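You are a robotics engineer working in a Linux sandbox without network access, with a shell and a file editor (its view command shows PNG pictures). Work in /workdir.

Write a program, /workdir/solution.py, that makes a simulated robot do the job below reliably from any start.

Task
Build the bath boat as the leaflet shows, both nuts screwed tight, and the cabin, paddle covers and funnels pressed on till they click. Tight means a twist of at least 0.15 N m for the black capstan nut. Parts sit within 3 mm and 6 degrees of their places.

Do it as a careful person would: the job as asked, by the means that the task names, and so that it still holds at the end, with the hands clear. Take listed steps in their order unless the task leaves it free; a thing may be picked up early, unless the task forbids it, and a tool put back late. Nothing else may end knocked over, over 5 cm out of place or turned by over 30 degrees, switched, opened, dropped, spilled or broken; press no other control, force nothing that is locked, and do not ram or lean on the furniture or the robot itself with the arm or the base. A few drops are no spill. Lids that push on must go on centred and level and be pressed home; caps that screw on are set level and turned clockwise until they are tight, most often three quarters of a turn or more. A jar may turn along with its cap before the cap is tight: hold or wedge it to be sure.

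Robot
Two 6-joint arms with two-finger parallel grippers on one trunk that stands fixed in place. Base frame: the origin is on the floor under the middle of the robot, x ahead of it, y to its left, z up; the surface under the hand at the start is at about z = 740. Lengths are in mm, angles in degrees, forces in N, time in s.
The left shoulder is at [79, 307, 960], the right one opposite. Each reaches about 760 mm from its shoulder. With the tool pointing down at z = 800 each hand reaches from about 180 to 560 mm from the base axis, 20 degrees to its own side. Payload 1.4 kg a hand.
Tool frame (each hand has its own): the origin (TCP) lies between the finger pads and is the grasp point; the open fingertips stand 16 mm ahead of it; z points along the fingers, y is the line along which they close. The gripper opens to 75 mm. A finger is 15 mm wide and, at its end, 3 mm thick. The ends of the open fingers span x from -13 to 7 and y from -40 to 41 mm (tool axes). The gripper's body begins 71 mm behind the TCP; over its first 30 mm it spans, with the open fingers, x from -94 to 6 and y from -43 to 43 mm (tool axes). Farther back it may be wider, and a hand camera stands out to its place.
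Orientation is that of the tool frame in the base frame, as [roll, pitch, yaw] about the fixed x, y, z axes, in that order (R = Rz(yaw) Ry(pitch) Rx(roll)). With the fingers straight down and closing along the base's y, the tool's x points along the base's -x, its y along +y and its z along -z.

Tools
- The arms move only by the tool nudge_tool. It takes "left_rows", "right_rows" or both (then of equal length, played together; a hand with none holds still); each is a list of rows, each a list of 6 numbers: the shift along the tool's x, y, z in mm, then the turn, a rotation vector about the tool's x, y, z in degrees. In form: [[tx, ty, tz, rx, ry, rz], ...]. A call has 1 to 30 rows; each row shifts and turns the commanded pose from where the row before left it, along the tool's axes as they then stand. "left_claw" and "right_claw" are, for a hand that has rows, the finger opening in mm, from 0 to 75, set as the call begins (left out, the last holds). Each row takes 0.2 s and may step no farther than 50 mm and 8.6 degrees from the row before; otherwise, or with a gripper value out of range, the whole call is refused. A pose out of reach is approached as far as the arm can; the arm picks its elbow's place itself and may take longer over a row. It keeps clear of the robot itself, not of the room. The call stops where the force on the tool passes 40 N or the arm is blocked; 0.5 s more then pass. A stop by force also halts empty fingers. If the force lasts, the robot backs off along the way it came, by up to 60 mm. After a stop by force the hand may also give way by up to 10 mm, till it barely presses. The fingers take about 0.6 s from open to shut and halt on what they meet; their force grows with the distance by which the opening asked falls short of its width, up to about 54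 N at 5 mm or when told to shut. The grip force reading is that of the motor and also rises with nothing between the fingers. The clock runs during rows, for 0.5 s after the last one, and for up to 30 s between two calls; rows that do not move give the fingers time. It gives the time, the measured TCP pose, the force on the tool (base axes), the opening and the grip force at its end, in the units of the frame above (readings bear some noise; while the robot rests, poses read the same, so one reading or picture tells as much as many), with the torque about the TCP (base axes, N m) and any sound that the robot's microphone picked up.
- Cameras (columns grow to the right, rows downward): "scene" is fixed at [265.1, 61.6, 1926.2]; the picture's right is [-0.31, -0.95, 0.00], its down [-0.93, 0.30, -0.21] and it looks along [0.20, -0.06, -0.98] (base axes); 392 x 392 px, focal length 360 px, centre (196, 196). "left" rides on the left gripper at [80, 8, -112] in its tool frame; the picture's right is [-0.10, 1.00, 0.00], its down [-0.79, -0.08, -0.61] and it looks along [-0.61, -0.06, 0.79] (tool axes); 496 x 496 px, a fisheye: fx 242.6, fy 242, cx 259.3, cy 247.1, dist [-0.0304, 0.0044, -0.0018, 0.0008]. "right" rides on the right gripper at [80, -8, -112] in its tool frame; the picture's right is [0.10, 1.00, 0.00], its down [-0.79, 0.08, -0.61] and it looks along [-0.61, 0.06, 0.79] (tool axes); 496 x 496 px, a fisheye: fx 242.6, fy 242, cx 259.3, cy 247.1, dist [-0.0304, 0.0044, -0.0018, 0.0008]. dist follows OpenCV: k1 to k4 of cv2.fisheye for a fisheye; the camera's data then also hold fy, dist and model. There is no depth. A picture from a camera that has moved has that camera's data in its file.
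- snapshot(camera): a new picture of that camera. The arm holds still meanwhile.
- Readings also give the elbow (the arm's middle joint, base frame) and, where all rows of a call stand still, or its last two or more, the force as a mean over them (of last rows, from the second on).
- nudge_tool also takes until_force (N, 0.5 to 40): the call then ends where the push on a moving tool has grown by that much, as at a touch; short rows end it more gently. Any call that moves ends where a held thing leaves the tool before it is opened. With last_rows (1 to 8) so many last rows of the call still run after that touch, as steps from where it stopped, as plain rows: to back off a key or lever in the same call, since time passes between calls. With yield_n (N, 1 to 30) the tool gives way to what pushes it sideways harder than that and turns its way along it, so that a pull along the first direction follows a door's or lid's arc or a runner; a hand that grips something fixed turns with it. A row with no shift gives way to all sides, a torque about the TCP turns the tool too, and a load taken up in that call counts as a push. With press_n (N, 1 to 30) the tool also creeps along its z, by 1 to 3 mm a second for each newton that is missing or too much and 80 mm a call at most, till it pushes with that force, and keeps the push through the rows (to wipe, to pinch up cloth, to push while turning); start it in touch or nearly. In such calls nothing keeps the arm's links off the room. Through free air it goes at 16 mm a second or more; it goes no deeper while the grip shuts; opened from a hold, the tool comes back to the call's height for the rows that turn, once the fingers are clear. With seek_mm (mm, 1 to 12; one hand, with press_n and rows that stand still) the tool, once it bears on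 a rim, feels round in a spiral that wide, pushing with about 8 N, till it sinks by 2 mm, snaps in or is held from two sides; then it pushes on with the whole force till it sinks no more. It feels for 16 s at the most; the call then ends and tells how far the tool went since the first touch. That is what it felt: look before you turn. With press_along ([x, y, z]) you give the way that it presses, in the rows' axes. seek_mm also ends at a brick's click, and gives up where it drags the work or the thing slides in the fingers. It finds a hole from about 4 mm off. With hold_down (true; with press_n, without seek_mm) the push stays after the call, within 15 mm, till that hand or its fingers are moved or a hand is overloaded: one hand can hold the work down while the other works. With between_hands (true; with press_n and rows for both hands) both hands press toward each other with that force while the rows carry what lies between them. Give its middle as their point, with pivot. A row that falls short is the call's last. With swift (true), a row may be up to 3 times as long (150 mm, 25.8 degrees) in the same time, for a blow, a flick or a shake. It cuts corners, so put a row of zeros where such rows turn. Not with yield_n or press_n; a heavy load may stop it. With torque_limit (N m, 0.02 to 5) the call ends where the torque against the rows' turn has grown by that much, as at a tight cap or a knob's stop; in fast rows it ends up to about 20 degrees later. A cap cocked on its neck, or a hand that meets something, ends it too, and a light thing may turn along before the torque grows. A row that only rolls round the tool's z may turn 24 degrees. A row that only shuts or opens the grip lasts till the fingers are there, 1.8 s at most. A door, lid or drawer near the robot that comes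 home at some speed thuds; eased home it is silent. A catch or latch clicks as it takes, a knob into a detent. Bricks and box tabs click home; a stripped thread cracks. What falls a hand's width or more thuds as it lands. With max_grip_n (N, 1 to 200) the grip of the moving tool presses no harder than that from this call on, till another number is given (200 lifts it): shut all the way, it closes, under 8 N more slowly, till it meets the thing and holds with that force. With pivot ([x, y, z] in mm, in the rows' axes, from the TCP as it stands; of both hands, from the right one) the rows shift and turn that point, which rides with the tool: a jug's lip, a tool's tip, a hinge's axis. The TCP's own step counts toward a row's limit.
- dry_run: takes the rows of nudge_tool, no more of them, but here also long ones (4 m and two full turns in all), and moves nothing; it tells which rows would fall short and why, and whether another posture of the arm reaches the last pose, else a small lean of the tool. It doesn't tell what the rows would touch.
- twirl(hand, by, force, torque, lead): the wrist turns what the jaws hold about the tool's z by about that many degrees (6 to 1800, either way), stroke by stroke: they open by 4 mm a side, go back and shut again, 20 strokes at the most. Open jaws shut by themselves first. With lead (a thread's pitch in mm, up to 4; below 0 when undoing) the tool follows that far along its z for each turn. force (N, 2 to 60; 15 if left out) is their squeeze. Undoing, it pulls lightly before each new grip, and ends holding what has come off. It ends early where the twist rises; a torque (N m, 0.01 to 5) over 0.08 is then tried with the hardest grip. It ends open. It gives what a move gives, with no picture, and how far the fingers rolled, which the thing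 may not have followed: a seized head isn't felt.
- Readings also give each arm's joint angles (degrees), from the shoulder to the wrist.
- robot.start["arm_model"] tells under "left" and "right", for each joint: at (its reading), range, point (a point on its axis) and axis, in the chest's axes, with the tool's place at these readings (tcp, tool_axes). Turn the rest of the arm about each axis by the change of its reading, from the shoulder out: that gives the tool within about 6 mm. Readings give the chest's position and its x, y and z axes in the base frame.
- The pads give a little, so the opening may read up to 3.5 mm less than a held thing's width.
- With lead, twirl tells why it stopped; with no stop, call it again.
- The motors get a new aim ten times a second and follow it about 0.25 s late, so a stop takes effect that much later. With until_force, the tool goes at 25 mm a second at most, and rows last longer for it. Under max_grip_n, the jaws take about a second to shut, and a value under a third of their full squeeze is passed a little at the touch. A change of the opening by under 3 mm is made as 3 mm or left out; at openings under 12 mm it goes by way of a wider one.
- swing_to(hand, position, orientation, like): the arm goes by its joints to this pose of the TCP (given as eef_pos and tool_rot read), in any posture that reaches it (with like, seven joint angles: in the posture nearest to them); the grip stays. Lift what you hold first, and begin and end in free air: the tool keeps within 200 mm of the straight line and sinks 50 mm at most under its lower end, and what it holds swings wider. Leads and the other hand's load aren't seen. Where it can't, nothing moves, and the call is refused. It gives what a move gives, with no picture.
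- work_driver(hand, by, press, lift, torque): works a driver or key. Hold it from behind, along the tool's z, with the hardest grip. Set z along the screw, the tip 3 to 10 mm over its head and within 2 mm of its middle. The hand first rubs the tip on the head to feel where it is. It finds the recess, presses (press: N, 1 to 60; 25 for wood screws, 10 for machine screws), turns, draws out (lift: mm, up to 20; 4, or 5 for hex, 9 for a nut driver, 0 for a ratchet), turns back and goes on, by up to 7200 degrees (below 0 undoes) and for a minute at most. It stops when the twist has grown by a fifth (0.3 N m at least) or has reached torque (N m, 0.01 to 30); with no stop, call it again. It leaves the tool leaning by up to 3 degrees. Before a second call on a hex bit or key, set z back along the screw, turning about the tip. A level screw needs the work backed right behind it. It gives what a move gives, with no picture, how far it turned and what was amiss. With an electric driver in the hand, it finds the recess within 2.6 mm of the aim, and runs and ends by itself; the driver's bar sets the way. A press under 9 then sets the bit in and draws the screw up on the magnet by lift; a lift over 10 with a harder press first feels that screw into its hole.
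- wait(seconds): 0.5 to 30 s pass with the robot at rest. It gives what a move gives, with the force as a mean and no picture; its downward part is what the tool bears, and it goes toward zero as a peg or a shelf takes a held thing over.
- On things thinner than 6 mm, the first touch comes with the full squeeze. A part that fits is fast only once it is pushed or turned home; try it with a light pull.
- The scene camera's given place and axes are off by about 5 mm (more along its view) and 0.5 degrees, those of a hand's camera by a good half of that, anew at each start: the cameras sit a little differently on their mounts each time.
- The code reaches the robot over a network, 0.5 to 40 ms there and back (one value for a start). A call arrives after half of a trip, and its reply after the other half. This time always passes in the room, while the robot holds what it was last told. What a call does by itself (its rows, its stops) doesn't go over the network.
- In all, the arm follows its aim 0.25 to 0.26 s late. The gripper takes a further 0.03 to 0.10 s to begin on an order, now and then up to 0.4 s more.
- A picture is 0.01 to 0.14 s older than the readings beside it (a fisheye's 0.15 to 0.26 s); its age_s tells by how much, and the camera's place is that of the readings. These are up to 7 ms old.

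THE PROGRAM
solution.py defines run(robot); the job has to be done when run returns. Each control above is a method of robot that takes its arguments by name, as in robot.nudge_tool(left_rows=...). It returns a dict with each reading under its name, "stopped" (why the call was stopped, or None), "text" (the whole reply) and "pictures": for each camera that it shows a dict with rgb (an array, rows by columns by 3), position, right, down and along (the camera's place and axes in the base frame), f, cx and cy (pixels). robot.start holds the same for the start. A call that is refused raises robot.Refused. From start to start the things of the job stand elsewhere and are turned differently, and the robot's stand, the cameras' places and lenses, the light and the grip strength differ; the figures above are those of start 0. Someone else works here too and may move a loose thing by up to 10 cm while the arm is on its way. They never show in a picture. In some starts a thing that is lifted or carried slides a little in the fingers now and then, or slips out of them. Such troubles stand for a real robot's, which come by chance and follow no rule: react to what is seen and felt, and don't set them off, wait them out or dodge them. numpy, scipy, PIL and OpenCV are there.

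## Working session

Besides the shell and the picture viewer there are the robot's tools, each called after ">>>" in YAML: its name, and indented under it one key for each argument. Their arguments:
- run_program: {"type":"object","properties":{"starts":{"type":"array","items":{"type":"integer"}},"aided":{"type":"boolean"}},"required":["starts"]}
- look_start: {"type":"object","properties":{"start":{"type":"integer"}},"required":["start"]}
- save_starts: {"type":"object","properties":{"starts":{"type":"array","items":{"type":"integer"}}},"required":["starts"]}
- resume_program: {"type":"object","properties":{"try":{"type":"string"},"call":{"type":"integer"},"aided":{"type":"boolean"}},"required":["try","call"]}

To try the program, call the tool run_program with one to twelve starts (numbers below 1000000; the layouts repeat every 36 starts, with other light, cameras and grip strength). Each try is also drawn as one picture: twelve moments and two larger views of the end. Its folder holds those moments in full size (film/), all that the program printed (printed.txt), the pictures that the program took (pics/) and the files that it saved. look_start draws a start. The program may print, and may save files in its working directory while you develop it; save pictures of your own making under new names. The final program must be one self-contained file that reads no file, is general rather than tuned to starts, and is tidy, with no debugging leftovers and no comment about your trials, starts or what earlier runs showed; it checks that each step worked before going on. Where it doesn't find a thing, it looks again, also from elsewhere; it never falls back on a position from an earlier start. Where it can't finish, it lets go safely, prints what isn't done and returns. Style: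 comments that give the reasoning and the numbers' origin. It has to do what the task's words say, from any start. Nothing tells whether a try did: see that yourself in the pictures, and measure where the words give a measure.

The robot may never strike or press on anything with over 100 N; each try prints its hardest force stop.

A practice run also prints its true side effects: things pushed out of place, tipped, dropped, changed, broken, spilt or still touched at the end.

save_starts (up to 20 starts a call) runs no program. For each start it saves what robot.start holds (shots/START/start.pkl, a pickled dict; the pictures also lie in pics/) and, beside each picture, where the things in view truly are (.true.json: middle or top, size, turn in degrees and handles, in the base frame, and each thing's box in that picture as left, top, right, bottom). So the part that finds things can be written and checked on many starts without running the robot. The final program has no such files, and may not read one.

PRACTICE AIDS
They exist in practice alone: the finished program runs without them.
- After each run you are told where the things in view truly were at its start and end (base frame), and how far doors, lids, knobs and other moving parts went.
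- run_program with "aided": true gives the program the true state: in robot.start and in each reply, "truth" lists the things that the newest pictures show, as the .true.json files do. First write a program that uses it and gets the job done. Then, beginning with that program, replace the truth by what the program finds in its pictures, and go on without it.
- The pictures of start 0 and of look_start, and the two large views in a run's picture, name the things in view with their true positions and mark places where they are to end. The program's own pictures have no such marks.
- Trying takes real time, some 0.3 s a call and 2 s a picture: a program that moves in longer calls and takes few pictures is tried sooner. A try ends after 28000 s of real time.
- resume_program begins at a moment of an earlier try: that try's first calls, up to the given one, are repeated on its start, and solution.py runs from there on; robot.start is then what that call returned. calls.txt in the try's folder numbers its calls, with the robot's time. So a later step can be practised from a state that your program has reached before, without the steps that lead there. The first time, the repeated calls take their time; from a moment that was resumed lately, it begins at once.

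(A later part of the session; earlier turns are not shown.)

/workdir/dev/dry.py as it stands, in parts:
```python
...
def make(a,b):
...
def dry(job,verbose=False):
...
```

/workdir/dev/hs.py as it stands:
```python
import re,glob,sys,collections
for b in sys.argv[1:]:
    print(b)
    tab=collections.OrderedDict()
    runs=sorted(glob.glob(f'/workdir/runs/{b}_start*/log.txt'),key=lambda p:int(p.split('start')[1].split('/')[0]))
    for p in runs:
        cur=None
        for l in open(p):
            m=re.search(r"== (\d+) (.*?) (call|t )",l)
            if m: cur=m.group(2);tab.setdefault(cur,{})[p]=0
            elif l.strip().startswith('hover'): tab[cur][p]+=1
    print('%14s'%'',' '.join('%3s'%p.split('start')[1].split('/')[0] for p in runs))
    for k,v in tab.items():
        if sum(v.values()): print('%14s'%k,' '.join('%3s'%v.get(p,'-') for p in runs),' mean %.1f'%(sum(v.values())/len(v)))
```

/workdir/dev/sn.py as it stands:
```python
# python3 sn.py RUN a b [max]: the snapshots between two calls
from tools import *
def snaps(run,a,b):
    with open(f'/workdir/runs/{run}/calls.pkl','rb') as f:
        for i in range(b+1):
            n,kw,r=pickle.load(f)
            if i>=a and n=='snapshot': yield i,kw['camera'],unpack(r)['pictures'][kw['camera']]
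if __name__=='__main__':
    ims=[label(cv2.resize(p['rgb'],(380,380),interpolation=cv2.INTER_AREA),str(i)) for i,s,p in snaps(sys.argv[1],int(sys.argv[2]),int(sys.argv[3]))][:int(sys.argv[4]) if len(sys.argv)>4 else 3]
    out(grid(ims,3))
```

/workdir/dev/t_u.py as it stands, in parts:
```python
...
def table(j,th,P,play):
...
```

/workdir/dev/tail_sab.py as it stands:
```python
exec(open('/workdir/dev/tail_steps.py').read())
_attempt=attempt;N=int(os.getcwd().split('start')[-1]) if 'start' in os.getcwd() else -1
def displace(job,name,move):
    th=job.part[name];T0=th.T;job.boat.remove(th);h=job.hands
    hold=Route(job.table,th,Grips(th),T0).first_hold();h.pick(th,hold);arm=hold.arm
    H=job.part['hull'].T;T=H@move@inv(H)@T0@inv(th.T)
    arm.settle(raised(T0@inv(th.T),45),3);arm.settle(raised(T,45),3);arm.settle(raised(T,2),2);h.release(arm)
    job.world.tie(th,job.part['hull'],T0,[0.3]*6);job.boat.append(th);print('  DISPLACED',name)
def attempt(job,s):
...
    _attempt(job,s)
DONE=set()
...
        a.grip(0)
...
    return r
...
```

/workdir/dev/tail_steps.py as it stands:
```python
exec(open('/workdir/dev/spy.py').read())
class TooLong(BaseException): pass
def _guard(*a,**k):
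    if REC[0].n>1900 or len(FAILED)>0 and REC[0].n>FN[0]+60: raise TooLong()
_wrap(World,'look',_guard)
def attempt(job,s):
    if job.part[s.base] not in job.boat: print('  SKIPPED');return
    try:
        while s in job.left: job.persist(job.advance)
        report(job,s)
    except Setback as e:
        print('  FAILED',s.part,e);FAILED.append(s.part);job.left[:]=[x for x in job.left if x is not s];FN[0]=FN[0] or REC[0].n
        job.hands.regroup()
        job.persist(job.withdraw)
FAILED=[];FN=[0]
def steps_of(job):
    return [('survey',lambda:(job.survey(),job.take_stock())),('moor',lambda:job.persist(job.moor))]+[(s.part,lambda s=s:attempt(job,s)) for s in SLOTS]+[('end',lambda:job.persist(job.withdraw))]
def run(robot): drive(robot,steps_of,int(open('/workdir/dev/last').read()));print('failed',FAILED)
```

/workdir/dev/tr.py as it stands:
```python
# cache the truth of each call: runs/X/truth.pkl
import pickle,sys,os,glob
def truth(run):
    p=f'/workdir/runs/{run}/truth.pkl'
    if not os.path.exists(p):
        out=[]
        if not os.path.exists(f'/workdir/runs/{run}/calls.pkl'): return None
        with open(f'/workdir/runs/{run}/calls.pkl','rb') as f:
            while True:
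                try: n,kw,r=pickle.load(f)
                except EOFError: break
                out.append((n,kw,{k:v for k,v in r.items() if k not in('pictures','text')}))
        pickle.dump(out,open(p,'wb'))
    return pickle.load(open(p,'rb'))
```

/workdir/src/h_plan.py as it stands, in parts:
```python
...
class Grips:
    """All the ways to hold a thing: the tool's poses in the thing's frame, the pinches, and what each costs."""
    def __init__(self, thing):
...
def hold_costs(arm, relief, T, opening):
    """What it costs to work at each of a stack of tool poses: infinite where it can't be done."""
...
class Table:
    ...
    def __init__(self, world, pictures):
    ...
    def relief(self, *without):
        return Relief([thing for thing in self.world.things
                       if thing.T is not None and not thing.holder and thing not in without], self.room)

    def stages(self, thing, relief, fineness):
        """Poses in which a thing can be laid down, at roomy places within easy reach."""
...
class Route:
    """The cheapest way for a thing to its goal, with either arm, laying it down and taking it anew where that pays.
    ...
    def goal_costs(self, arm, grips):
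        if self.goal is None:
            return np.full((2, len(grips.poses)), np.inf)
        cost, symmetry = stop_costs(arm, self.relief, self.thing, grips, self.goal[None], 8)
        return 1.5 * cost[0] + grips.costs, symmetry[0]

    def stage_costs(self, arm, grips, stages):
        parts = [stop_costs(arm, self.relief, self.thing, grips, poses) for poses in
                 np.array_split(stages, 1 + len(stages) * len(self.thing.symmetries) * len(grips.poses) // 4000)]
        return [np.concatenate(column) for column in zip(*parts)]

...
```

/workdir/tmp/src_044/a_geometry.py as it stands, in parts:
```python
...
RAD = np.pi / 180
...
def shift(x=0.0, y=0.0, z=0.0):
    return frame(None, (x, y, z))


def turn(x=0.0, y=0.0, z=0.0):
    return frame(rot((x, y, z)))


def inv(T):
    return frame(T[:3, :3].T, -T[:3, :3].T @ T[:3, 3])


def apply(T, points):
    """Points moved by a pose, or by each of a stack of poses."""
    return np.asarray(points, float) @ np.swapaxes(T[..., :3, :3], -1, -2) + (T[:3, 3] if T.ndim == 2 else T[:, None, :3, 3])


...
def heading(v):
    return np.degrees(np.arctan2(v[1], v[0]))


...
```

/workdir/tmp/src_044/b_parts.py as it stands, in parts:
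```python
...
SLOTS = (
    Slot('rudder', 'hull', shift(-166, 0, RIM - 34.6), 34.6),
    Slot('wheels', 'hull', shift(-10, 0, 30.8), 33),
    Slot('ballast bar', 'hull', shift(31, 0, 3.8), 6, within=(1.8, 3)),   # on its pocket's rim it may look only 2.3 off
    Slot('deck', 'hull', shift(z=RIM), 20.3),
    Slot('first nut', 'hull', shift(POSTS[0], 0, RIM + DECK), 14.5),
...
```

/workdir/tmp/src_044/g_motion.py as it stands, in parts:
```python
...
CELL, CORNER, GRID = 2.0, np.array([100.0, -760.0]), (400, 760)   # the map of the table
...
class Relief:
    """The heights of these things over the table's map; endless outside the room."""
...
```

View /workdir/tmp/m.png

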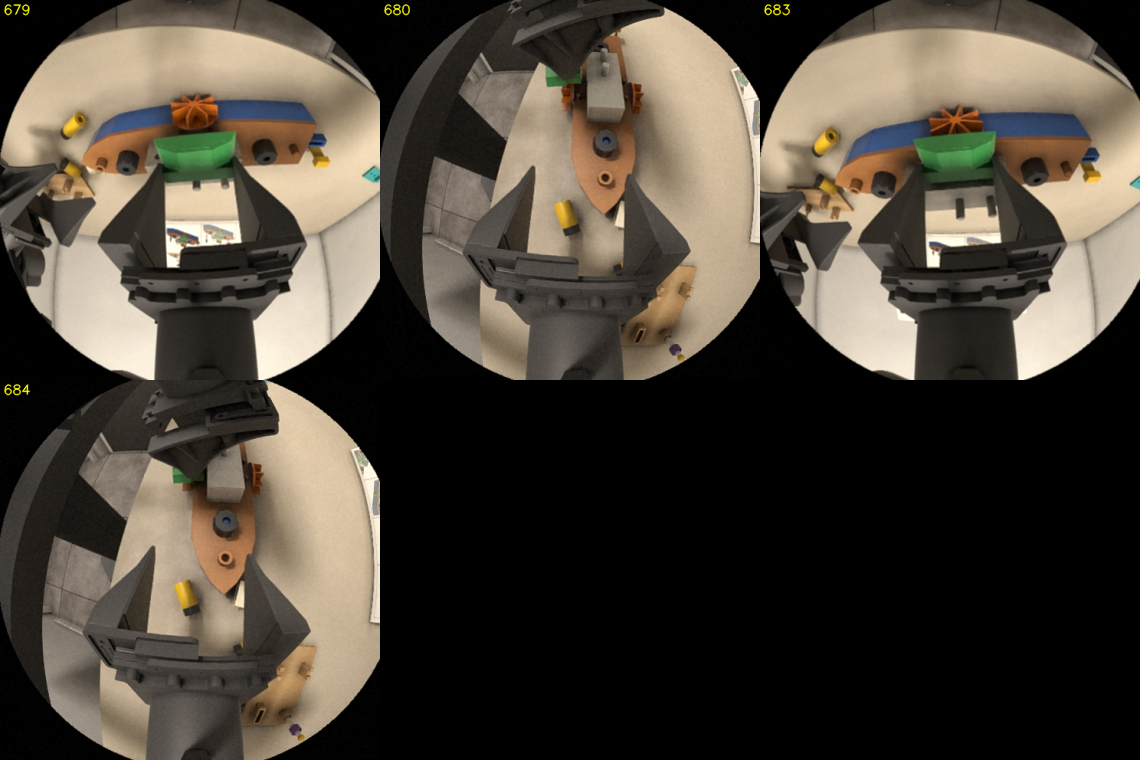

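```bash
cd /workdir/dev; export OMP_NUM_THREADS=1; cat cl.py | head -30; sed -n 1,58p ../src/b_parts.py; cat ../tmp/dry1.txt ../tmp/dry2.txt | cut -c1-250
```

```text
# python3 cl.py RUN a b [names]: calls with pose, force, truth
from tools import *
run,a,b=sys.argv[1],int(sys.argv[2]),int(sys.argv[3]);side=None
with open(f'/workdir/runs/{run}/calls.pkl','rb') as f:
    for i in range(b+1):
        n,kw,r=pickle.load(f)
        side=kw.get('hand') or kw.get('camera') or ('left' if 'left_rows' in kw else 'right')
        if i<a: continue
        if n=='snapshot':
            print(i,'snap',' '.join(f"{k} {t['centre']} y{t['yaw']:.0f} t{t['tilt']}" for k in sys.argv[4:] for t in r.get('truth',[]) if k in t['name']))
        else: print(i,n[:5],side[0],len(kw.get(side+'_rows',[])),r[side+'_eef_pos'],r[side+'_tool_rot'],'F',r.get(side+'_mean force',r[side+'_force']),'w',r[side+'_grip_width'],r['stopped'] or '',r.get('heard') or '')
from a_geometry import *

# --------------------------------------------------------------------- parts
# All dimensions were measured in close-up pictures. Each part has its origin in the middle of
# its underside (the wheels: on their axle), with x towards the bow and z up as in the finished boat.

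PLAN = [(-150, 37), (85, 37), (115, 28), (137.4, 13.8), (150, 0), (137.4, -13.8), (115, -28), (85, -37), (-150, -37)]
INSIDE = [(-146, 33), (84.4, 33), (113.3, 24.3), (134.8, 10.7), (144.6, 0), (134.8, -10.7), (113.3, -24.3), (84.4, -33),
          (-146, -33)]
RIM, DECK, CABIN, ROOF = 39.7, 5.8, 34.0, 5.0   # heights
POSTS, PEGS = (-86.0, 74.0), (-30.0, -2.0)      # x of the hull's threaded posts and of the cabin's pegs
SOCKET = (84.2, 25.0)                           # where the mast stands on the wooden holder
LEAN = np.tan(30 * RAD)                         # how far the leaflet leans back for each mm of height

# A finger's sections: z, x of its back and of its front, thickness.
FINGER = ((16, -5.9, 6.3, 2.7), (-11, -25.9, 6.6, 7.3), (-45.8, -46, 6.7, 21.5), (-57, -65, 9.5, 22.4))


def hull_shape():
    s = Shape(1.5).prism(PLAN, 0, RIM, BLUE).box(-184, -150, -6.6, 6.6, 26, RIM, BLUE).prism(INSIDE, 3.8, RIM, None)
    s.box(-178.3, -153.7, -2.7, 2.7, 26, RIM, None)
    s.box(-13.8, -6.2, 33, 37, 27.7, RIM, None).box(-13.8, -6.2, -37, -33, 27.7, RIM, None)
    s.box(2.7, 59.3, -12.3, 12.3, 3.8, 9.8, BLUE).box(5.2, 56.8, -9.8, 9.8, 3.8, 9.8, None)
    for x in POSTS:
        s.cylinder(x, 0, 6.9, 3.8, 38.9, BLUE).cylinder(x, 0, 3.8, 38.9, 60, BLUE)
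    return s.finish()


def deck_shape():
    s = Shape(1.5).prism(PLAN, 0, DECK, BROWN).box(-48.4, 36.4, -15, 15, DECK, 17.6, BROWN)
    s.cylinder(-127, 0, 5.4, DECK, 20.7, BROWN)
    s.cylinder(112, 0, 7.4, DECK, 19.6, BROWN).cylinder(112, 0, 4.1, DECK, 19.6, None)
    for x, y, post in ((-25, 29.5, POSTS[0]), (5, 29.5, POSTS[1])):
        s.cylinder(x, y, 2.9, DECK, 14.2, BROWN).cylinder(x, -y, 2.9, DECK, 14.2, BROWN).cylinder(post, 0, 4.6, 0, DECK, None)
    return s.finish()


def rudder_shape():
    return Shape().box(-11.5, 11.5, -1.4, 1.4, 0, 35.1, YELLOW).box(-13.5, 13.5, -6.4, 6.4, 35.1, 47, YELLOW).finish()


def wheels_shape():
    s = Shape().cylinder(0, 0, 3, -39, 39, ORANGE, turn(x=90)).cylinder(0, 0, 6.7, -13.8, 13.8, ORANGE, turn(x=90))
    for side in (90, -90):   # the paddles may stand at any angle, so the space they sweep has no set colour
        s.cylinder(0, 0, 23.5, 42.3, 54, GLARE, turn(x=side), False).cylinder(0, 0, 24, 39, 42.3, ORANGE, turn(x=side))
    return s.finish()


def bar_shape():
    return Shape().box(-24.6, 24.6, -8.6, 8.6, 0, 19.5, STEEL).finish()


def nut_shape():
    return Shape().cylinder(0, 0, 13, 0, 19, BLACK).cylinder(0, 0, 4, 0, 19, None).finish()


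def cabin_shape():
    s = Shape().box(-47, 47, -19.5, 19.5, 0, CABIN, WHITE).box(-43.7, 43.7, -16.2, 16.2, 0, CABIN - 3, None)
12 13 [214. 178. 686.] 39 moor[394. -12.]-90:r1,l0,r0
0 3 [235. 177. 644.] 38 moor[386.  48.]96:l0
22 11 [307. 250. 670.] 46 moor[402. -12.]-84:l0,r0 deck[626. -45.]:tow,r6
10 21 [235. 232. 608.] 52 moor[402.   0.]-84:r0,r0,l0 
   BAD rudder [335. -98.]: no hand can bring the rudder to its place []
8 15 [237. 178. 564.] 42 moor[394. -12.]-102:l0,l0,r0
21 18 [224. 188. 563.] 53 moor[394.  12.]90:l0,r0 rudder[ 615. -393.]:r22s-12,l13,l9
```

```bash
cd /workdir/dev; export OMP_NUM_THREADS=1; for b in 033 037 043 044; do python3 hs.py $b | cut -c1-150; done; cat hbias.py | head -40
```

```text
033
                72  73  74  75  76  77  78  79  80  81  82  83
        rudder   3   2   1   1   1   3   2   5   7   2   2   1  mean 2.5
        wheels   2   1   1   1   1   1   1   1   2   1   1   2  mean 1.2
   ballast bar   6   4   3   4  14   2   3  30   7   5   7   2  mean 7.2
          deck   3   1   2   1   3   3   2   1   2   2   3   1  mean 2.0
     first nut   1   1   1   2   3   1   1   2   1   2   1   1  mean 1.4
    second nut   3   2   3   2   2   1   3   2   5   2   1   4  mean 2.5
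         cabin   2   1   2   1   1   1   1   2   1   2   1   3  mean 1.5
   green cover   5   2   4  15   3   1   2   8   6   1   9   7  mean 5.2
     red cover   1   7   1   1   3   5   2  29   4   9   2   3  mean 5.6
          roof   1   1   3   3   1   1   3   1   1   2   2   2  mean 1.8
  first funnel   6   3   4   7   2   1   2   1   3   2   8   1  mean 3.3
 second funnel   3   2   1   1   4   2   2   3   2  14   2  12  mean 4.0
    wheelhouse   1   1   3   3   2   2   2   2   7   3   2   3  mean 2.6
     life ring   1   1   1   1   1   1   1   2   2   1   2   1  mean 1.2
          mast   2   1   1   2   1   1   1   1   2   2   1   2  mean 1.4
037
                85  86  87  88  89  90  91 108 109 110 115 118
        rudder   1   3   4   4   1   1   1   7   2   1   2   2  mean 2.4
        wheels   1   1   1   3   1   1   1   1   2   1   1   1  mean 1.2
   ballast bar   6  28  28   4   3   5   2   5   2   5   5  20  mean 9.4
          deck   2   2   2   2  46   1   4   2   1   3   2   3  mean 5.8
     first nut   1   1   4   2   -   1   2   1   2   1   3   4  mean 2.0
    second nut   1   4   3   2   -   1   2   2   1   2   3   2  mean 2.1
         cabin   2   3   1   3   -   1   1   3   1   1   2   1  mean 1.7
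   green cover   3   3   3   2   -   2   2   3  21   1   1   2  mean 3.9
     red cover   5   2   7   4   -   1  10   1   1   1   1   2  mean 3.2
          roof   1   3   5   2   -   2   0   2   1   2   1   1  mean 1.8
  first funnel   2   1   3   2   -   5   2   2   2   1   7   2  mean 2.6
 second funnel   2   2   3   2   -   1   0   1   1   3   7   1  mean 2.1
    wheelhouse   1   1   3   1   -   1   -   2   2   2   1   1  mean 1.5
     life ring   1   1   3   1   -   2   -   2   2   1   1   2  mean 1.6
          mast   1   1   3   0   -   1   -   1   1   1   1   1  mean 1.1
043
                91 111 112 113 114 116 117 119 120 124 125 154
        rudder   1   1   3   1   1   -   1   2   7   3   1   3  mean 2.2
        wheels   1   1   5   2   1   -   1   1   2   3   5   2  mean 2.2
   ballast bar   6  10   7  49  11   -   7   2   9   9   3  10  mean 11.2
          deck   2   2   2   2   2   -   2   1   2  24   2   4  mean 4.1
     first nut   2   2   2   2   1   -   3   4   2   2   1   2  mean 2.1
    second nut   2   2   2   1   2   -   3   5   1   1  11   3  mean 3.0
         cabin   1   2   2   0   1   -   2   2   3   1   1   1  mean 1.5
   green cover   1  11   2   -   6   -   1   6   1   2   2  22  mean 5.4
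     red cover   2   2   1   -   3   -   1   1   4   4   2   2  mean 2.2
          roof   2   1   2   -   1   -   1   2   3   2   1   1  mean 1.6
  first funnel   2   3   2   -   1   -   2   1   2   3   2   2  mean 2.0
 second funnel   7   2   1   -   1   -   3   1   3   1   3   1  mean 2.3
    wheelhouse   2   2   1   -   1   -   1   1   2   1   1   2  mean 1.4
     life ring   2   2   3   -   1   -   2   1   1   1   1   2  mean 1.6
          mast   2   1   2   -   1   -   2   1   1   1   1   2  mean 1.4
044
                20  21  22  23  24  25  54 113 114 116
        rudder   0   3   2   3   3   5   1   2   1   3  mean 2.3
        wheels   2   1   1   2   2   1   1   1   1   2  mean 1.4
   ballast bar   3   2   2   7   5   5   4   5   8   3  mean 4.4
          deck   -   1   2   2   2   2   1   2   2   3  mean 1.9
     first nut   -   1   1   2   1   1   3   1   1   1  mean 1.3
    second nut   -   2   6   2   3   4   2   2   1   3  mean 2.8
         cabin   -   1   1   1   1   2   1   2   1   1  mean 1.2
   green cover   -   1  10  12   2   3   3   1  40   4  mean 8.4
     red cover   -   4   1   4   1   6   1   2   0   4  mean 2.6
          roof   -   3   2   4   1   5   1   1   -   2  mean 2.4
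  first funnel   -   1   2   9   4   2   2   1   -   3  mean 3.0
 second funnel   -   1   2   3   1   2   3   9   -   1  mean 2.8
    wheelhouse   -   2   1   2   2   1   1   1   -   2  mean 1.5
     life ring   -   1   7   2   1   1   1   1   -   7  mean 2.6
          mast   -   1   3   1   5   1   1   3   -   2  mean 2.1
import re,glob,sys,numpy as np

from hp import vecs
from tools import *
from tr import truth
name,key=sys.argv[1:3]
parts={t.name:t for t in kit()}
slot=[s for s in SLOTS if s.part==name][0];T=slot.T;b=slot.base
while b!='hull': s=[s for s in SLOTS if s.part==b][0];T=s.T@T;b=s.base
ALL=[]
for bt in sys.argv[3:]:
  for p in sorted(glob.glob(f'/workdir/runs/{bt}_start*/log.txt')):
    run=p.split('/')[-2];C=truth(run)
    if C is None: continue
    cur=None;groups=[];last=[]
    for l in open(p):
        m=re.search(r"== (\d+) (.*?) call",l)
        if m: cur=m.group(2);continue
        if cur!=name: continue
        s=l.strip()
        if s.startswith('insert'): groups.append([])
        m=re.match(r'#(\d+) see',s)
        if m: last.append(int(m.group(1)))
        if s.startswith('hover'):
            seen=C[last[-2]][2].get('truth',[])+C[last[-1]][2].get('truth',[])
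            ref=[t for t in seen if 'hull' in t['name']];me=[t for t in seen if key in t['name']]
            if not ref or not me: groups[-1].append(None);continue
            H=frame(turn(z=ref[0]['yaw']),ref[0]['centre'])@shift(*-parts['hull'].shape.middle)
            tr=apply(inv(H),me[0]['centre'])-apply(T,parts[name].shape.middle)-[0,0,slot.depth]
            v=vecs(s)
            groups[-1].append([tr,H[:3,:3].T@v[1],wrap(2*(me[0]['yaw']-ref[0]['yaw']))/2,v[2][2],0])
        if s.startswith('down') and groups[-1][-1]: groups[-1][-1][4]=1
        if s.startswith('there') and groups[-1][-1]: groups[-1][-1][4]=2
    for g in groups:
        g=[x for x in g if x];ALL+=g
        if len(g)>=8:
            d=np.array([x[0]-x[1] for x in g]);print(run,len(g),'bias',d.mean(0).round(1),'sd',d.std(0).round(1),'yaw',np.mean([x[2]-x[3] for x in g]).round(1),'ok' if g[-1][4]==2 else '')
ok=np.array([x[0] for x in ALL if x[4]==2]);print('true at hits',len(ok),ok.mean(0),ok.std(0))
d=np.array([x[0]-x[1] for x in ALL]);print('bias',d.mean(0),d.std(0))
```

```bash
cd /workdir/dev; export OMP_NUM_THREADS=1; python3 hbias.py "green cover" green 037 043 044 2>&1 | tail -12; cd ..; dev/lg 044_114 9 | grep " see " | sed -n 4,12p | cut -c1-150; sed -n 30,184p src/e_world.py
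```

```text
037_start109 20 bias [-0.8 -0.1 -1.7] sd [0.3 0.5 1.3] yaw -0.0 
043_start111 11 bias [-0.5 -0.3  0.2] sd [0.2 0.4 0.3] yaw -0.7 ok
043_start154 20 bias [ 0.9 -0.6  0.3] sd [0.3 0.4 0.4] yaw 1.0 
044_start114 20 bias [ 0.6 -0.6  0.4] sd [0.4 0.5 0.3] yaw 0.2 
044_start114 20 bias [ 1.  -0.7  0.4] sd [0.3 0.4 0.3] yaw 0.9 
044_start22 10 bias [-0.9  0.1  0.4] sd [0.4 0.3 0.2] yaw -0.2 ok
044_start23 12 bias [ 0.8 -0.6  0. ] sd [0.3 0.4 0.3] yaw 0.9 ok
true at hits 30 [ 0.07 -0.39  3.35] [0.86 0.93 1.2 ]
bias [ 0.13 -0.33 -0.02] [0.84 0.71 0.86]
 #679 see l cover 1.20/280 deck 1.17/525 hull 1.41/266
 #680 see r deck 1.12/500 hull! 0.00/0 cover 1.17/99
 #683 see l cover 1.10/228 deck 1.28/462 hull 1.42/288
 #684 see r deck 1.23/395 hull! 0.00/0 cover 1.36/81
 #687 see l cover 1.07/227 deck 1.27/464 hull 1.42/287
 #688 see r deck 1.21/384 hull! 0.00/0 cover 1.24/94
 #691 see l cover 1.11/228 deck 1.26/465 hull 1.42/286
 #692 see r deck 1.22/395 hull! 0.00/0 cover 1.28/79
 #695 see l cover 1.10/227 deck 1.27/469 hull 1.43/288
        self.fingers, self.table, self.newest = {}, {'left': TABLE_RGB, 'right': TABLE_RGB}, None
        self.lenses = {side: Picture(robot.start['pictures'][side]) for side in self.table}

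    # ---- bookkeeping

    def place(self, thing, T, spread, holder=None, pivot=None):
        """Set a thing's pose afresh, with the spread of its twist."""
        thing.T, thing.holder = T, holder
        self.P[thing.states] = self.P[:, thing.states] = 0
        self.loosen(thing, spread, pivot)

    def spread(self, thing, spread, pivot=None):
        """The covariance of a twist about the pivot, or about the thing's middle."""
        G = np.zeros((len(self.P), 6))
        G[thing.states] = lever(thing.T[:3, 3] - (apply(thing.T, thing.shape.middle) if pivot is None else pivot)) * spread
        return G @ G.T

    def loosen(self, thing, spread, pivot=None):
        self.P += self.spread(thing, spread, pivot)

    def tie(self, thing, base, T, spread):
        """Set a thing's pose to one that shares the errors of the thing it sits on."""
        thing.T, thing.holder = T, None
        G = lever(T[:3, 3] - base.T[:3, 3])
        self.P[thing.states] = G @ self.P[base.states]
        self.P[:, thing.states] = self.P[:, base.states] @ G.T
        self.loosen(thing, spread)

    def sliding(self, things, mm, degrees):
        """The covariance of these things having slid as one: on the table, or between the fingers."""
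        first, G = things[0], np.zeros((len(self.P), 6))
        pivot = first.holder.pinch if first.holder else first.middle()
        spread = np.repeat([mm, degrees], 3) * ([1, 0.1, 1, 0.15, 1, 0.15] if first.holder else [1, 1, 0, 0, 0, 1])
        for thing in things:
            G[thing.states] = lever(thing.T[:3, 3] - pivot) * spread
        return G @ G.T

    def jostle(self, things, mm, degrees):
        self.P += self.sliding(things, mm, degrees)

    def correct(self, change):
        for arm in self.arms:
            calibration, base, mount, wobble = (change[states] for states in arm.states)
            arm.calibration, arm.base, arm.wobble = arm.calibration + calibration, arm.base + base, arm.wobble + wobble
            arm.mount = twisted(arm.mount, mount)
        for thing in self.things:
            if thing.T is not None:
                thing.T = twisted(thing.T, change[thing.states])

    # ---- seeing

    def fingers_of(self, arm):
        opening = round(arm.opening)
        if opening not in self.fingers:
            self.fingers[opening] = hand_shapes(opening)
        return self.fingers[opening]

    def other(self, arm):
        return self.arms[arm is self.arms[0]]

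    def look(self, arm):
        reply = self.robot.snapshot(camera=arm.side)
        arm.listen(reply)
        picture = Picture(reply['pictures'][arm.side], self.table[arm.side])
        self.table[arm.side] = picture.table
        picture.arm, picture.fingers, picture.q, picture.play = arm, self.fingers_of(arm), arm.q, arm.play
        self.renew_wobble(arm)
        picture.T, self.newest = arm.pose() @ arm.mount, picture
        return picture

    def renew_wobble(self, arm):
        """The wobble is forgotten over some five degrees of joint travel."""
        kept, states = min(np.exp(-arm.travelled / 5), 0.95), arm.states[3]
        arm.wobble, arm.travelled = arm.wobble * kept, 0.0
        self.P[states] *= kept
        self.P[:, states] *= kept
        self.P[states, states] += (1 - kept ** 2) * self.WOBBLE ** 2

    def review(self, pictures, things):
        """Go through earlier pictures again, as if the arms stood where they took them."""
        now = [(arm.q, arm.play) for arm in self.arms]
        for picture in pictures:
            arm = picture.arm
            arm.q, arm.play, arm.travelled = picture.q, picture.play, np.inf
            self.renew_wobble(arm)
            picture.T = arm.pose() @ arm.mount
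            for thing in things:
                self.observe(picture, thing)
        for arm, stand in zip(self.arms, now):
            (arm.q, arm.play), arm.travelled = stand, np.inf
            self.renew_wobble(arm)

    def bodies(self, picture, without=None):
        """All that may hide something in a picture, with poses in the camera's frame: its own hand comes first."""
        tool, base, other = inv(picture.arm.mount), inv(picture.T), self.other(picture.arm)
        return ([(picture.fingers, tool), (HAND_BODY, tool)]
                + list(zip((self.fingers_of(other), HAND_BODY, HAND_CAMERA), [base @ other.pose()] * 3))
                + [(thing.shape, base @ thing.pose()) for thing in self.things if thing.T is not None and thing is not without])

    def sway(self, arm, point):
        """How the tool's twist about a point, in base axes, changes with the state."""
        G = np.zeros((6, len(self.P)))
        calibration, base, _, wobble = arm.states
        G[:, wobble], G[:, base] = lever(point - arm.pose()[:3, 3]), lever(point - arm.shoulder)
        G[:, calibration] = G[:, wobble] @ arm.jacobian(arm.true_joints(arm.q)) @ arm.error_terms(arm.q)
        return G

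    def sensitivity(self, arm, thing, T):
        """How the pose T of a thing in the arm's camera changes with the state. No thing: the fingers."""
        H, camera = np.zeros((6, len(self.P))), arm.pose() @ arm.mount
        if thing is not None:
            place = apply(camera, T[:3, 3])
            H = (self.sway(thing.holder, place) if thing.holder else H) - self.sway(arm, place)
            H[:, thing.states] = both(thing.holder.pose()) if thing.holder else np.eye(6)
            H = both(inv(camera)) @ H
        H[:, arm.states[2]] = -both(inv(arm.mount)) @ lever(arm.mount[:3, :3] @ T[:3, 3])
        return H

    def doubt(self, picture, T):
        """The covariance of where a known pose T appears in the picture, as far as it is due to the arm."""
        probe = self.things[0]
        H = self.sensitivity(picture.arm, probe, inv(picture.T) @ T)
        H[:, probe.states] = 0
        return H @ self.P @ H.T + np.diag(self.FIT_ERROR ** 2)

    def observe(self, picture, thing=None, enough=0.75, upsets=()):
        """Fit a thing (or the fingers) in the newest picture and learn from it. Returns the fit, if it is good.

        upsets are the covariances of ever greater mishaps; one is believed only if it makes for a clearly better fit.
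        """
        arm = picture.arm
        if thing is None:
            shape, T, others = picture.fingers, inv(arm.mount), [(HAND_BODY, inv(arm.mount))]
        else:
            shape, T, others = thing.shape, inv(picture.T) @ thing.pose(), self.bodies(picture, thing)
        H, options = self.sensitivity(arm, thing, T), []
        # Polished steel's edges shift with what they mirror, so its size says little about its distance and tilt.
        error = self.FIT_ERROR * ([1, 1, 6, 6, 6, 1] if thing and STEEL in thing.colours else 1)
        for k, upset in enumerate((0, *upsets)):
            S = H @ (self.P + upset) @ H.T + np.diag(error ** 2)
            fit = search_pose(picture, shape, T, S, others)
            options.append((fit.merit - 0.12 * k, fit, S, self.P + upset))
            _, fit, S, P = max(options, key=lambda option: option[0])
            if fit.merit > (0.75 if k else 1.05) or fit.length < 60:   # a scrap of outline can't prove a mishap
                break
        self.last = fit   # dbg
        if fit.merit < enough:
            return None
        prior = np.linalg.inv(S)
        gain = P @ H.T @ prior
        self.correct(gain @ twist_to(T, fit.T))
        P = P - gain @ (S - np.linalg.inv(prior + fit.information)) @ gain.T
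        self.P = (P + P.T) / 2
        picture.T = arm.pose() @ arm.mount
        return fit
```

```bash
cd /workdir/dev; export OMP_NUM_THREADS=1; grep -n -B2 -A14 "rudder" tail_sab.py | head -50; cd ..; dev/lg 044_116 16 "hover|down|home" | grep -n "rudde\|Setback\|found" | sed -n 1,40p | cut -c1-150; cat tmp/dry?.txt | cut -c1-250
```

```text
8-    job.world.tie(th,job.part['hull'],T0,[0.3]*6);job.boat.append(th);print('  DISPLACED',name)
9-def attempt(job,s):
10:    if s.part=='wheels' and N in (114,116,40): displace(job,'rudder',shift(-25,35,0))
11-    _attempt(job,s)
12-DONE=set()
13-def _drop(h,t,T):
14-    if t.name=='hull' and 'hull' not in DONE and N in (113,116,53):
15-        DONE.add('hull');a=t.holder;print('  DROP');a.step_to(raised(a.pose(),15),learn=False)
16-        with suppress(Setback): a.grip(20)
17-        a.grip(0)
18-_wrap(Hands,'put_down',_drop)
19-_sits=Job.sits
20-def sits(job,slot,*a,**k):
21-    r=_sits(job,slot,*a,**k)
22-    if slot.part=='mast' and 'mast' not in DONE and N in (113,53): DONE.add('mast');return False
23-    return r
24-Job.sits=sits
22: #1187 see l deck 1.20/135 hull 1.39/77 roof 1.31/143 rudde! 0.00/0
23: #1192 see l deck 1.09/322 hull 1.38/30 roof 1.37/229 rudde 0.69/119
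25: #1194 see l deck 0.93/198 hull 1.32/135 roof 1.22/51 rudde! 0.30/171
27: #1196 see l deck 1.32/295 hull 1.07/79 roof 1.08/156 rudde! 0.15/122
29:Setback: something has displaced the rudder.
30: pick rudder left at [391 164] lean 3 w 27 skew 0 cost 0.1 call 1199
31: #1201 see l rudde! 0.42/137
32:Setback: the rudder is not where it was.
33: find rudder call 1204
34: sightings rudder [(0.37, 412, -100, 743), (0.09, 379, 187, 744)]
35: sightings rudder []
36: sightings rudder []
37: sightings rudder [(0.44, 503, -70, 744), (0.36, 412, -100, 742), (0.16, 387, 186, 744)]
38: sightings rudder []
39: sightings rudder []
40: sightings rudder [(0.39, 473, -41, 744), (0.19, 405, -97, 744), (0.14, 387, 185, 744)]
41: sightings rudder []
42: sightings rudder []
43: sightings rudder [(0.39, 473, -41, 744), (0.14, 387, 186, 744)]
44: sightings rudder []
45: sightings rudder []
46: sightings rudder [(0.4, 483, -88, 744), (0.29, 501, -69, 744), (0.18, 387, 186, 744)]
47: sightings rudder []
48: sightings rudder []
49: sightings rudder [(0.39, 485, -88, 743), (0.29, 501, -69, 744), (0.18, 387, 186, 744)]
50: sightings rudder []
51: sightings rudder []
52: sightings rudder [(0.41, 483, -88, 744), (0.29, 501, -69, 745), (0.18, 387, 186, 744)]
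53: sightings rudder []
54: sightings rudder []
55: sightings rudder [(0.38, 473, -41, 744), (0.18, 387, 186, 744)]
56: sightings rudder []
57: sightings rudder []
58: sightings rudder [(0.28, 473, -41, 744), (0.18, 387, 186, 744)]
59: sightings rudder []
60: sightings rudder []
61: sightings rudder [(0.28, 473, -41, 744), (0.18, 387, 186, 744)]
62: sightings rudder []
63: sightings rudder []
64: sightings rudder [(0.28, 473, -41, 744), (0.18, 387, 186, 744)]
12 13 [214. 178. 686.] 39 moor[394. -12.]-90:r1,l0,r0
0 3 [235. 177. 644.] 38 moor[386.  48.]96:l0
22 11 [307. 250. 670.] 46 moor[402. -12.]-84:l0,r0 deck[626. -45.]:tow,r6
7 21 [203. 143. 687.] 65 moor[394. -12.]-90:r1,r0,l0 wheelhouse[713. -85.]:tow,r4
6 10 [178. 132. 440.] 50 moor[378.  96.]-114:l0,l0 
   BAD rudder [ 490. -260.]: no hand can bring the rudder to its place []
10 21 [235. 232. 608.] 52 moor[402.   0.]-84:r0,r0,l0 
   BAD rudder [335. -98.]: no hand can bring the rudder to its place []
8 15 [237. 178. 564.] 42 moor[394. -12.]-102:l0,l0,r0
21 18 [224. 188. 563.] 53 moor[394.  12.]90:l0,r0 rudder[ 615. -393.]:r22s-12,l13,l9
25 4 [308. 291. 634.] 42 moor[402. -12.]-84:l1,l0,l0
5 17 [383. 377. 634.] 44 moor[386. -12.]-102:r0,r0,l1,r0,r1 first funnel[ 693. -324.]:r9s12
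```

```bash
cd /workdir/dev; export OMP_NUM_THREADS=1; python3 sn.py 044_start116 1192 1208 6; cp ../tmp/m.png ../tmp/m1.png; cat > t1.py <<'E'
from dry import *
import io,contextlib
ims=[]
for a,b in((10,21),(6,10)):
    job=make(a,b)
    S=SLOTS
    import dry as D
    D.SLOTS=()
    dry(job)
    thing=job.part['rudder'];goal=job.part['hull'].T@S[0].T;G=Grips(thing)
    hands=np.array([goal@shift(z=43)@turn(x=l)@turn(z=r)@shift(z=-8) for l in(135,-135) for r in(90,-90)])
    f=lambda rel:np.round([hold_costs(x,rel,hands,35) for x in job.world.arms],1).ravel()
    print(a,b,f(job.table.relief(thing)),f(Relief([],job.table.room)))
    for o in job.things:
        c=f(job.table.relief(thing,o))
        if np.isfinite(c).any(): print('  ',o.name,c)
    img=np.zeros(GRID+(3,),np.uint8);img[job.table.room]=60;img[job.table.ground]=(120,120,120);img[job.table.reserved]=(200,120,120);img[job.table.relief().height>740]=(0,160,255)
    ims.append(cv2.resize(img[::-1,::-1],None,fx=.75,fy=.75))
cv2.imwrite('../tmp/m.png',np.hstack(ims))
E
python3 t1.py
```

```text
10 21 [inf inf inf inf inf inf inf inf] [inf inf inf inf inf inf 3.3 inf]
   hull [inf inf inf inf inf inf 3.3 inf]
6 10 [inf inf inf inf inf inf inf inf] [inf inf 3.5 inf inf inf inf inf]
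   hull [inf inf 3.5 inf inf inf inf inf]
```

View /workdir/tmp/m.png

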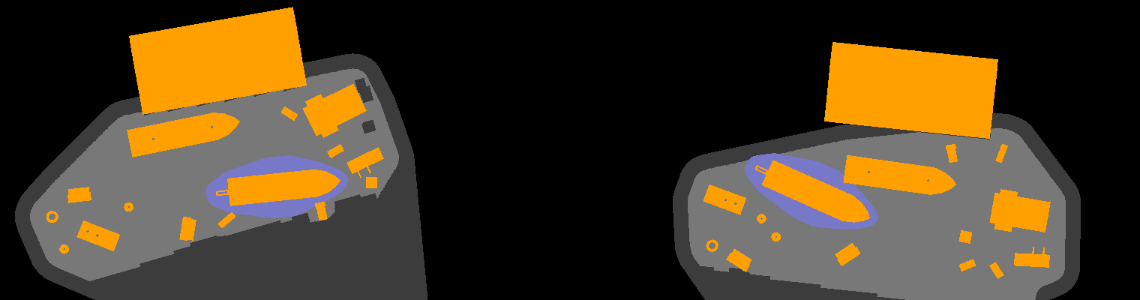

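View /workdir/tmp/m1.png

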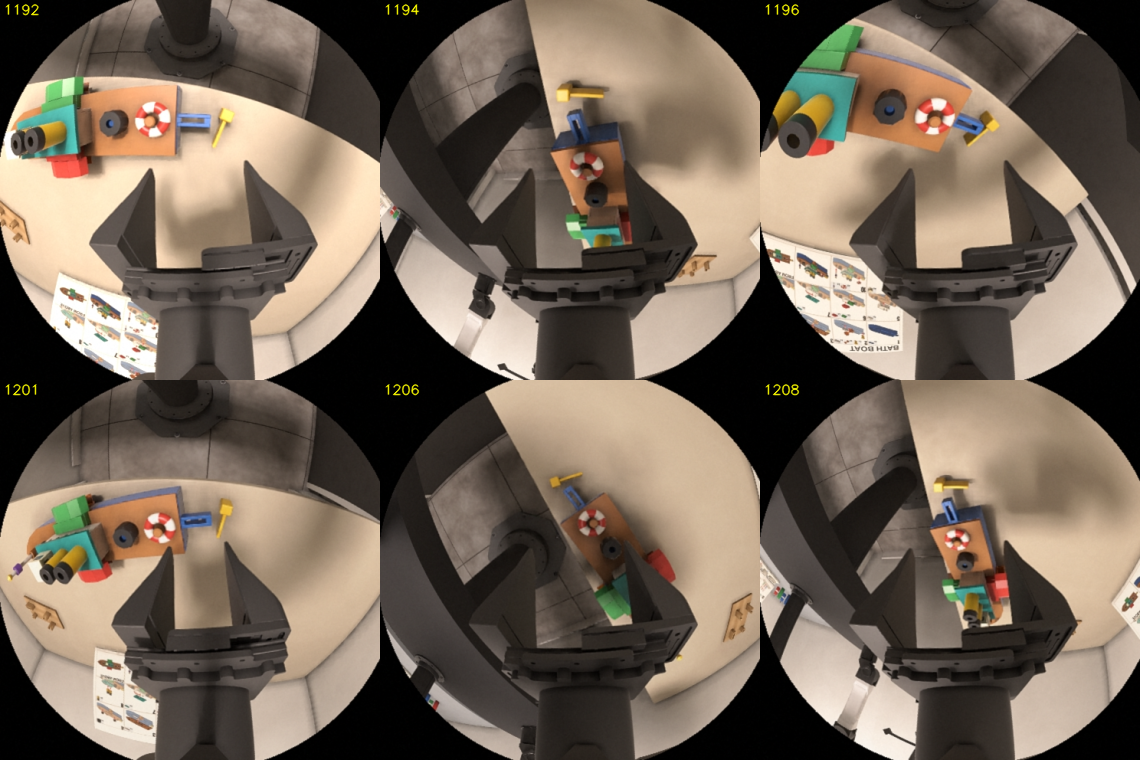

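```bash
cd /workdir/dev; export OMP_NUM_THREADS=1; cat > t1.py <<'E'
from dry import *
import dry as D
S=SLOTS;D.SLOTS=()
for a,b in((10,21),(6,10)):
    job=make(a,b);dry(job)
    thing=job.part['rudder'];goal=job.part['hull'].T@S[0].T;G=Grips(thing)
    r=Route.__new__(Route)
    try: r.__init__(job.table,thing,G,goal)
    except Setback: pass
    ang=np.round(np.arctan2(G.poses[:,1,2],-G.poses[:,2,2])/RAD)
    gc=np.array([r.goal_costs(x,G)[0] for x in r.arms])
    cost=np.array([r.stage_costs(x,G,r.stages)[0] for x in r.arms])
    print(a,b,len(r.stages))
    for i in(0,1): print(' ',[(int(g),round(gc[i][ang==g].min(),1).item(),round(cost[i][:,ang==g].min(),1).item()) for g in range(-60,-20,5)])
E
python3 t1.py; cat ../tmp/dry?.txt | grep -B1 BAD | cut -c1-250; cat ../tmp/dry?.txt | grep -c moor
```

```text
10 21 1146
  [(-60, inf, 0.2), (-55, inf, 0.4), (-50, inf, 0.5), (-45, inf, 0.7), (-40, 6.8, 1.9), (-35, 4.6, 2.4), (-30, 2.9, 3.0), (-25, 1.4, inf)]
  [(-60, inf, 0.6), (-55, inf, 0.8), (-50, 7.8, 1.2), (-45, 6.4, 1.5), (-40, 5.0, 1.9), (-35, 3.8, 2.4), (-30, 4.4, 5.4), (-25, inf, inf)]
6 10 1857
  [(-60, inf, 0.2), (-55, inf, 0.4), (-50, inf, 0.5), (-45, inf, 0.7), (-40, 4.4, 1.9), (-35, 3.0, 2.3), (-30, 2.3, 2.9), (-25, 1.3, inf)]
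  [(-60, inf, 0.2), (-55, inf, 0.4), (-50, inf, 0.5), (-45, inf, 0.7), (-40, inf, 2.0), (-35, inf, 2.5), (-30, inf, 3.0), (-25, inf, inf)]
6 10 [178. 132. 440.] 50 moor[378.  96.]-114:l0,l0 
   BAD rudder [ 490. -260.]: no hand can bring the rudder to its place []
--
10 21 [235. 232. 608.] 52 moor[402.   0.]-84:r0,r0,l0 
   BAD rudder [335. -98.]: no hand can bring the rudder to its place []
13
```

```bash
cd /workdir/dev; export OMP_NUM_THREADS=1; cat > t1.py <<'E'
from dry import *
import dry as D
S=SLOTS;D.SLOTS=()
for a,b in((10,21),(6,10),(5,5),(4,4),(6,6),(10,10)):
    job=make(a,b);dry(job)
    thing=job.part['rudder'];H=job.part['hull'].T;goal=H@S[0].T;G=Grips(thing)
    r=Route.__new__(Route)
    try: r.__init__(job.table,thing,G,goal)
    except Setback as e: print(e)
    if not len(r.stages): r.stages=job.table.stages(thing,r.relief,1)
    ang=np.round(np.arctan2(G.poses[:,1,2],-G.poses[:,2,2])/RAD)
    gc=np.array([r.goal_costs(x,G)[0] for x in r.arms])
    cost=np.array([r.stage_costs(x,G,r.stages)[0] for x in r.arms]).min(1)
    print(a,b,H[:2,3],round(heading(H[:,0])),len(r.stages))
    for k in np.flatnonzero(np.isfinite(gc.min(0))&(np.abs(ang)>=30)):
        p=apply(inv(G.poses[k]),G.middles[k])
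        print('  ',ang[k],p.round(1),'cam up' if G.poses[k,2,0]>0 else 'cam down',gc[:,k].round(1),cost[:,k].round(1))
E
python3 t1.py
```

```text
no hand can bring the rudder to its place
10 21 [402.   0.] -84 1146
   -50.0 [ 0.   0.  13.5] cam down [inf 7.8] [0.5 inf]
   -45.0 [ 0.   0.  13.5] cam down [inf 6.4] [0.7 inf]
   -40.0 [ 0.   0.  13.5] cam down [6.8 5. ] [inf inf]
   -35.0 [ 0.   0.  13.5] cam down [4.6 3.8] [inf inf]
   -30.0 [ 0.   0.  13.5] cam down [2.9 4.4] [inf inf]
   30.0 [ 0.   0.  13.5] cam down [2.7 inf] [inf inf]
   35.0 [ 0.   0.  13.5] cam down [4.3 3.6] [inf inf]
   40.0 [ 0.   0.  13.5] cam down [6.4 4.7] [inf inf]
   45.0 [ 0.   0.  13.5] cam down [inf  6.] [inf inf]
   50.0 [ 0.   0.  13.5] cam down [inf 7.3] [inf inf]
   55.0 [ 0.   0.  13.5] cam down [ inf 10.2] [inf inf]
no hand can bring the rudder to its place
6 10 [378.  96.] -114 1857
   -40.0 [ 0.   0.  13.5] cam down [4.4 inf] [inf inf]
   -35.0 [ 0.   0.  13.5] cam down [ 3. inf] [inf inf]
   -30.0 [ 0.   0.  13.5] cam down [2.3 inf] [inf inf]
   30.0 [ 0.   0.  13.5] cam down [2.3 inf] [inf inf]
   35.0 [ 0.   0.  13.5] cam down [2.9 inf] [inf inf]
   40.0 [ 0.   0.  13.5] cam down [4.2 inf] [inf inf]
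   45.0 [ 0.   0.  13.5] cam down [6.2 inf] [inf inf]
5 5 [402. -12.] -90 1505
   -50.0 [ 0.   0.  13.5] cam down [inf 5.7] [0.5 1.9]
   -45.0 [ 0.   0.  13.5] cam down [inf 4.7] [0.7 inf]
   -40.0 [ 0.   0.  13.5] cam down [5.2 3.7] [inf inf]
   -35.0 [ 0.   0.  13.5] cam down [3.4 3.3] [inf inf]
   -30.0 [ 0.   0.  13.5] cam down [2.4 inf] [inf inf]
   30.0 [ 0.   0.  13.5] cam down [2.4 inf] [inf inf]
   35.0 [ 0.   0.  13.5] cam down [3.3 3.5] [inf inf]
   40.0 [ 0.   0.  13.5] cam down [4.9 3.6] [inf inf]
   45.0 [ 0.   0.  13.5] cam down [inf 4.5] [inf inf]
   50.0 [ 0.   0.  13.5] cam down [inf 5.5] [inf inf]
   55.0 [ 0.   0.  13.5] cam down [inf 7.4] [inf inf]
4 4 [394.  12.] 90 243
   -50.0 [ 0.   0.  13.5] cam down [6.4 inf] [0.5 inf]
   -45.0 [ 0.   0.  13.5] cam down [5.2 inf] [0.7 inf]
   -40.0 [ 0.   0.  13.5] cam down [4.1 5.8] [inf inf]
   -35.0 [ 0.   0.  13.5] cam down [3.2 3.8] [inf inf]
   -30.0 [ 0.   0.  13.5] cam down [3.9 2.5] [inf inf]
   30.0 [ 0.   0.  13.5] cam down [4.3 2.4] [inf inf]
   35.0 [ 0.   0.  13.5] cam down [3.1 3.6] [inf inf]
   40.0 [ 0.   0.  13.5] cam down [3.9 5.5] [inf inf]
   45.0 [ 0.   0.  13.5] cam down [ 5. inf] [inf inf]
   50.0 [ 0.   0.  13.5] cam down [6.1 inf] [inf inf]
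   55.0 [ 0.   0.  13.5] cam down [8.3 inf] [inf inf]
6 6 [402.   0.] -90 226
   -50.0 [ 0.   0.  13.5] cam down [inf 5.7] [0.5 0.5]
   -45.0 [ 0.   0.  13.5] cam down [inf 4.7] [0.7 0.7]
   -40.0 [ 0.   0.  13.5] cam down [5.3 3.9] [inf inf]
   -35.0 [ 0.   0.  13.5] cam down [3.4 4.7] [inf inf]
   -30.0 [ 0.   0.  13.5] cam down [2.3 inf] [inf inf]
   30.0 [ 0.   0.  13.5] cam down [2.3 inf] [inf inf]
   35.0 [ 0.   0.  13.5] cam down [3.3 inf] [inf inf]
   40.0 [ 0.   0.  13.5] cam down [5.  3.8] [inf inf]
   45.0 [ 0.   0.  13.5] cam down [inf 4.5] [inf inf]
   50.0 [ 0.   0.  13.5] cam down [inf 5.5] [inf inf]
   55.0 [ 0.   0.  13.5] cam down [inf 7.4] [inf inf]
10 10 [386.   0.] -96 202
   30.0 [ 0.  0. 11.] cam up [inf 3.4] [inf inf]
   30.0 [ 0.   0.  13.5] cam up [inf  4.] [inf inf]
   35.0 [ 0.   0.  13.5] cam up [inf 5.8] [inf inf]
   40.0 [ 0.   0.  13.5] cam up [inf 8.2] [inf inf]
   45.0 [ 0.   0.  13.5] cam up [ inf 10.8] [inf inf]
   -50.0 [ 0.   0.  13.5] cam down [inf 5.8] [0.6 0.5]
   -45.0 [ 0.   0.  13.5] cam down [inf 5.5] [0.7 0.7]
   -40.0 [ 0.   0.  13.5] cam down [5.7 inf] [inf inf]
   -35.0 [ 0.   0.  13.5] cam down [3.7 inf] [inf inf]
   -30.0 [ 0.   0.  13.5] cam down [2.4 inf] [inf inf]
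   30.0 [ 0.   0.  13.5] cam down [2.4 inf] [inf inf]
   35.0 [ 0.   0.  13.5] cam down [3.5 inf] [inf inf]
   40.0 [ 0.   0.  13.5] cam down [5.5 inf] [inf inf]
   45.0 [ 0.   0.  13.5] cam down [inf 5.5] [inf inf]
   50.0 [ 0.   0.  13.5] cam down [inf 5.6] [inf inf]
   55.0 [ 0.   0.  13.5] cam down [inf 7.6] [inf inf]
   -40.0 [-0.   0.  13.5] cam up [inf 8.7] [1.9 1.9]
   -35.0 [ 0.   0.  13.5] cam up [inf 6.2] [2.4 2.7]
   -30.0 [ 0.  0. 11.] cam up [inf 3.6] [inf inf]
   -30.0 [-0.   0.  13.5] cam up [inf 4.2] [3.1 3.7]
```

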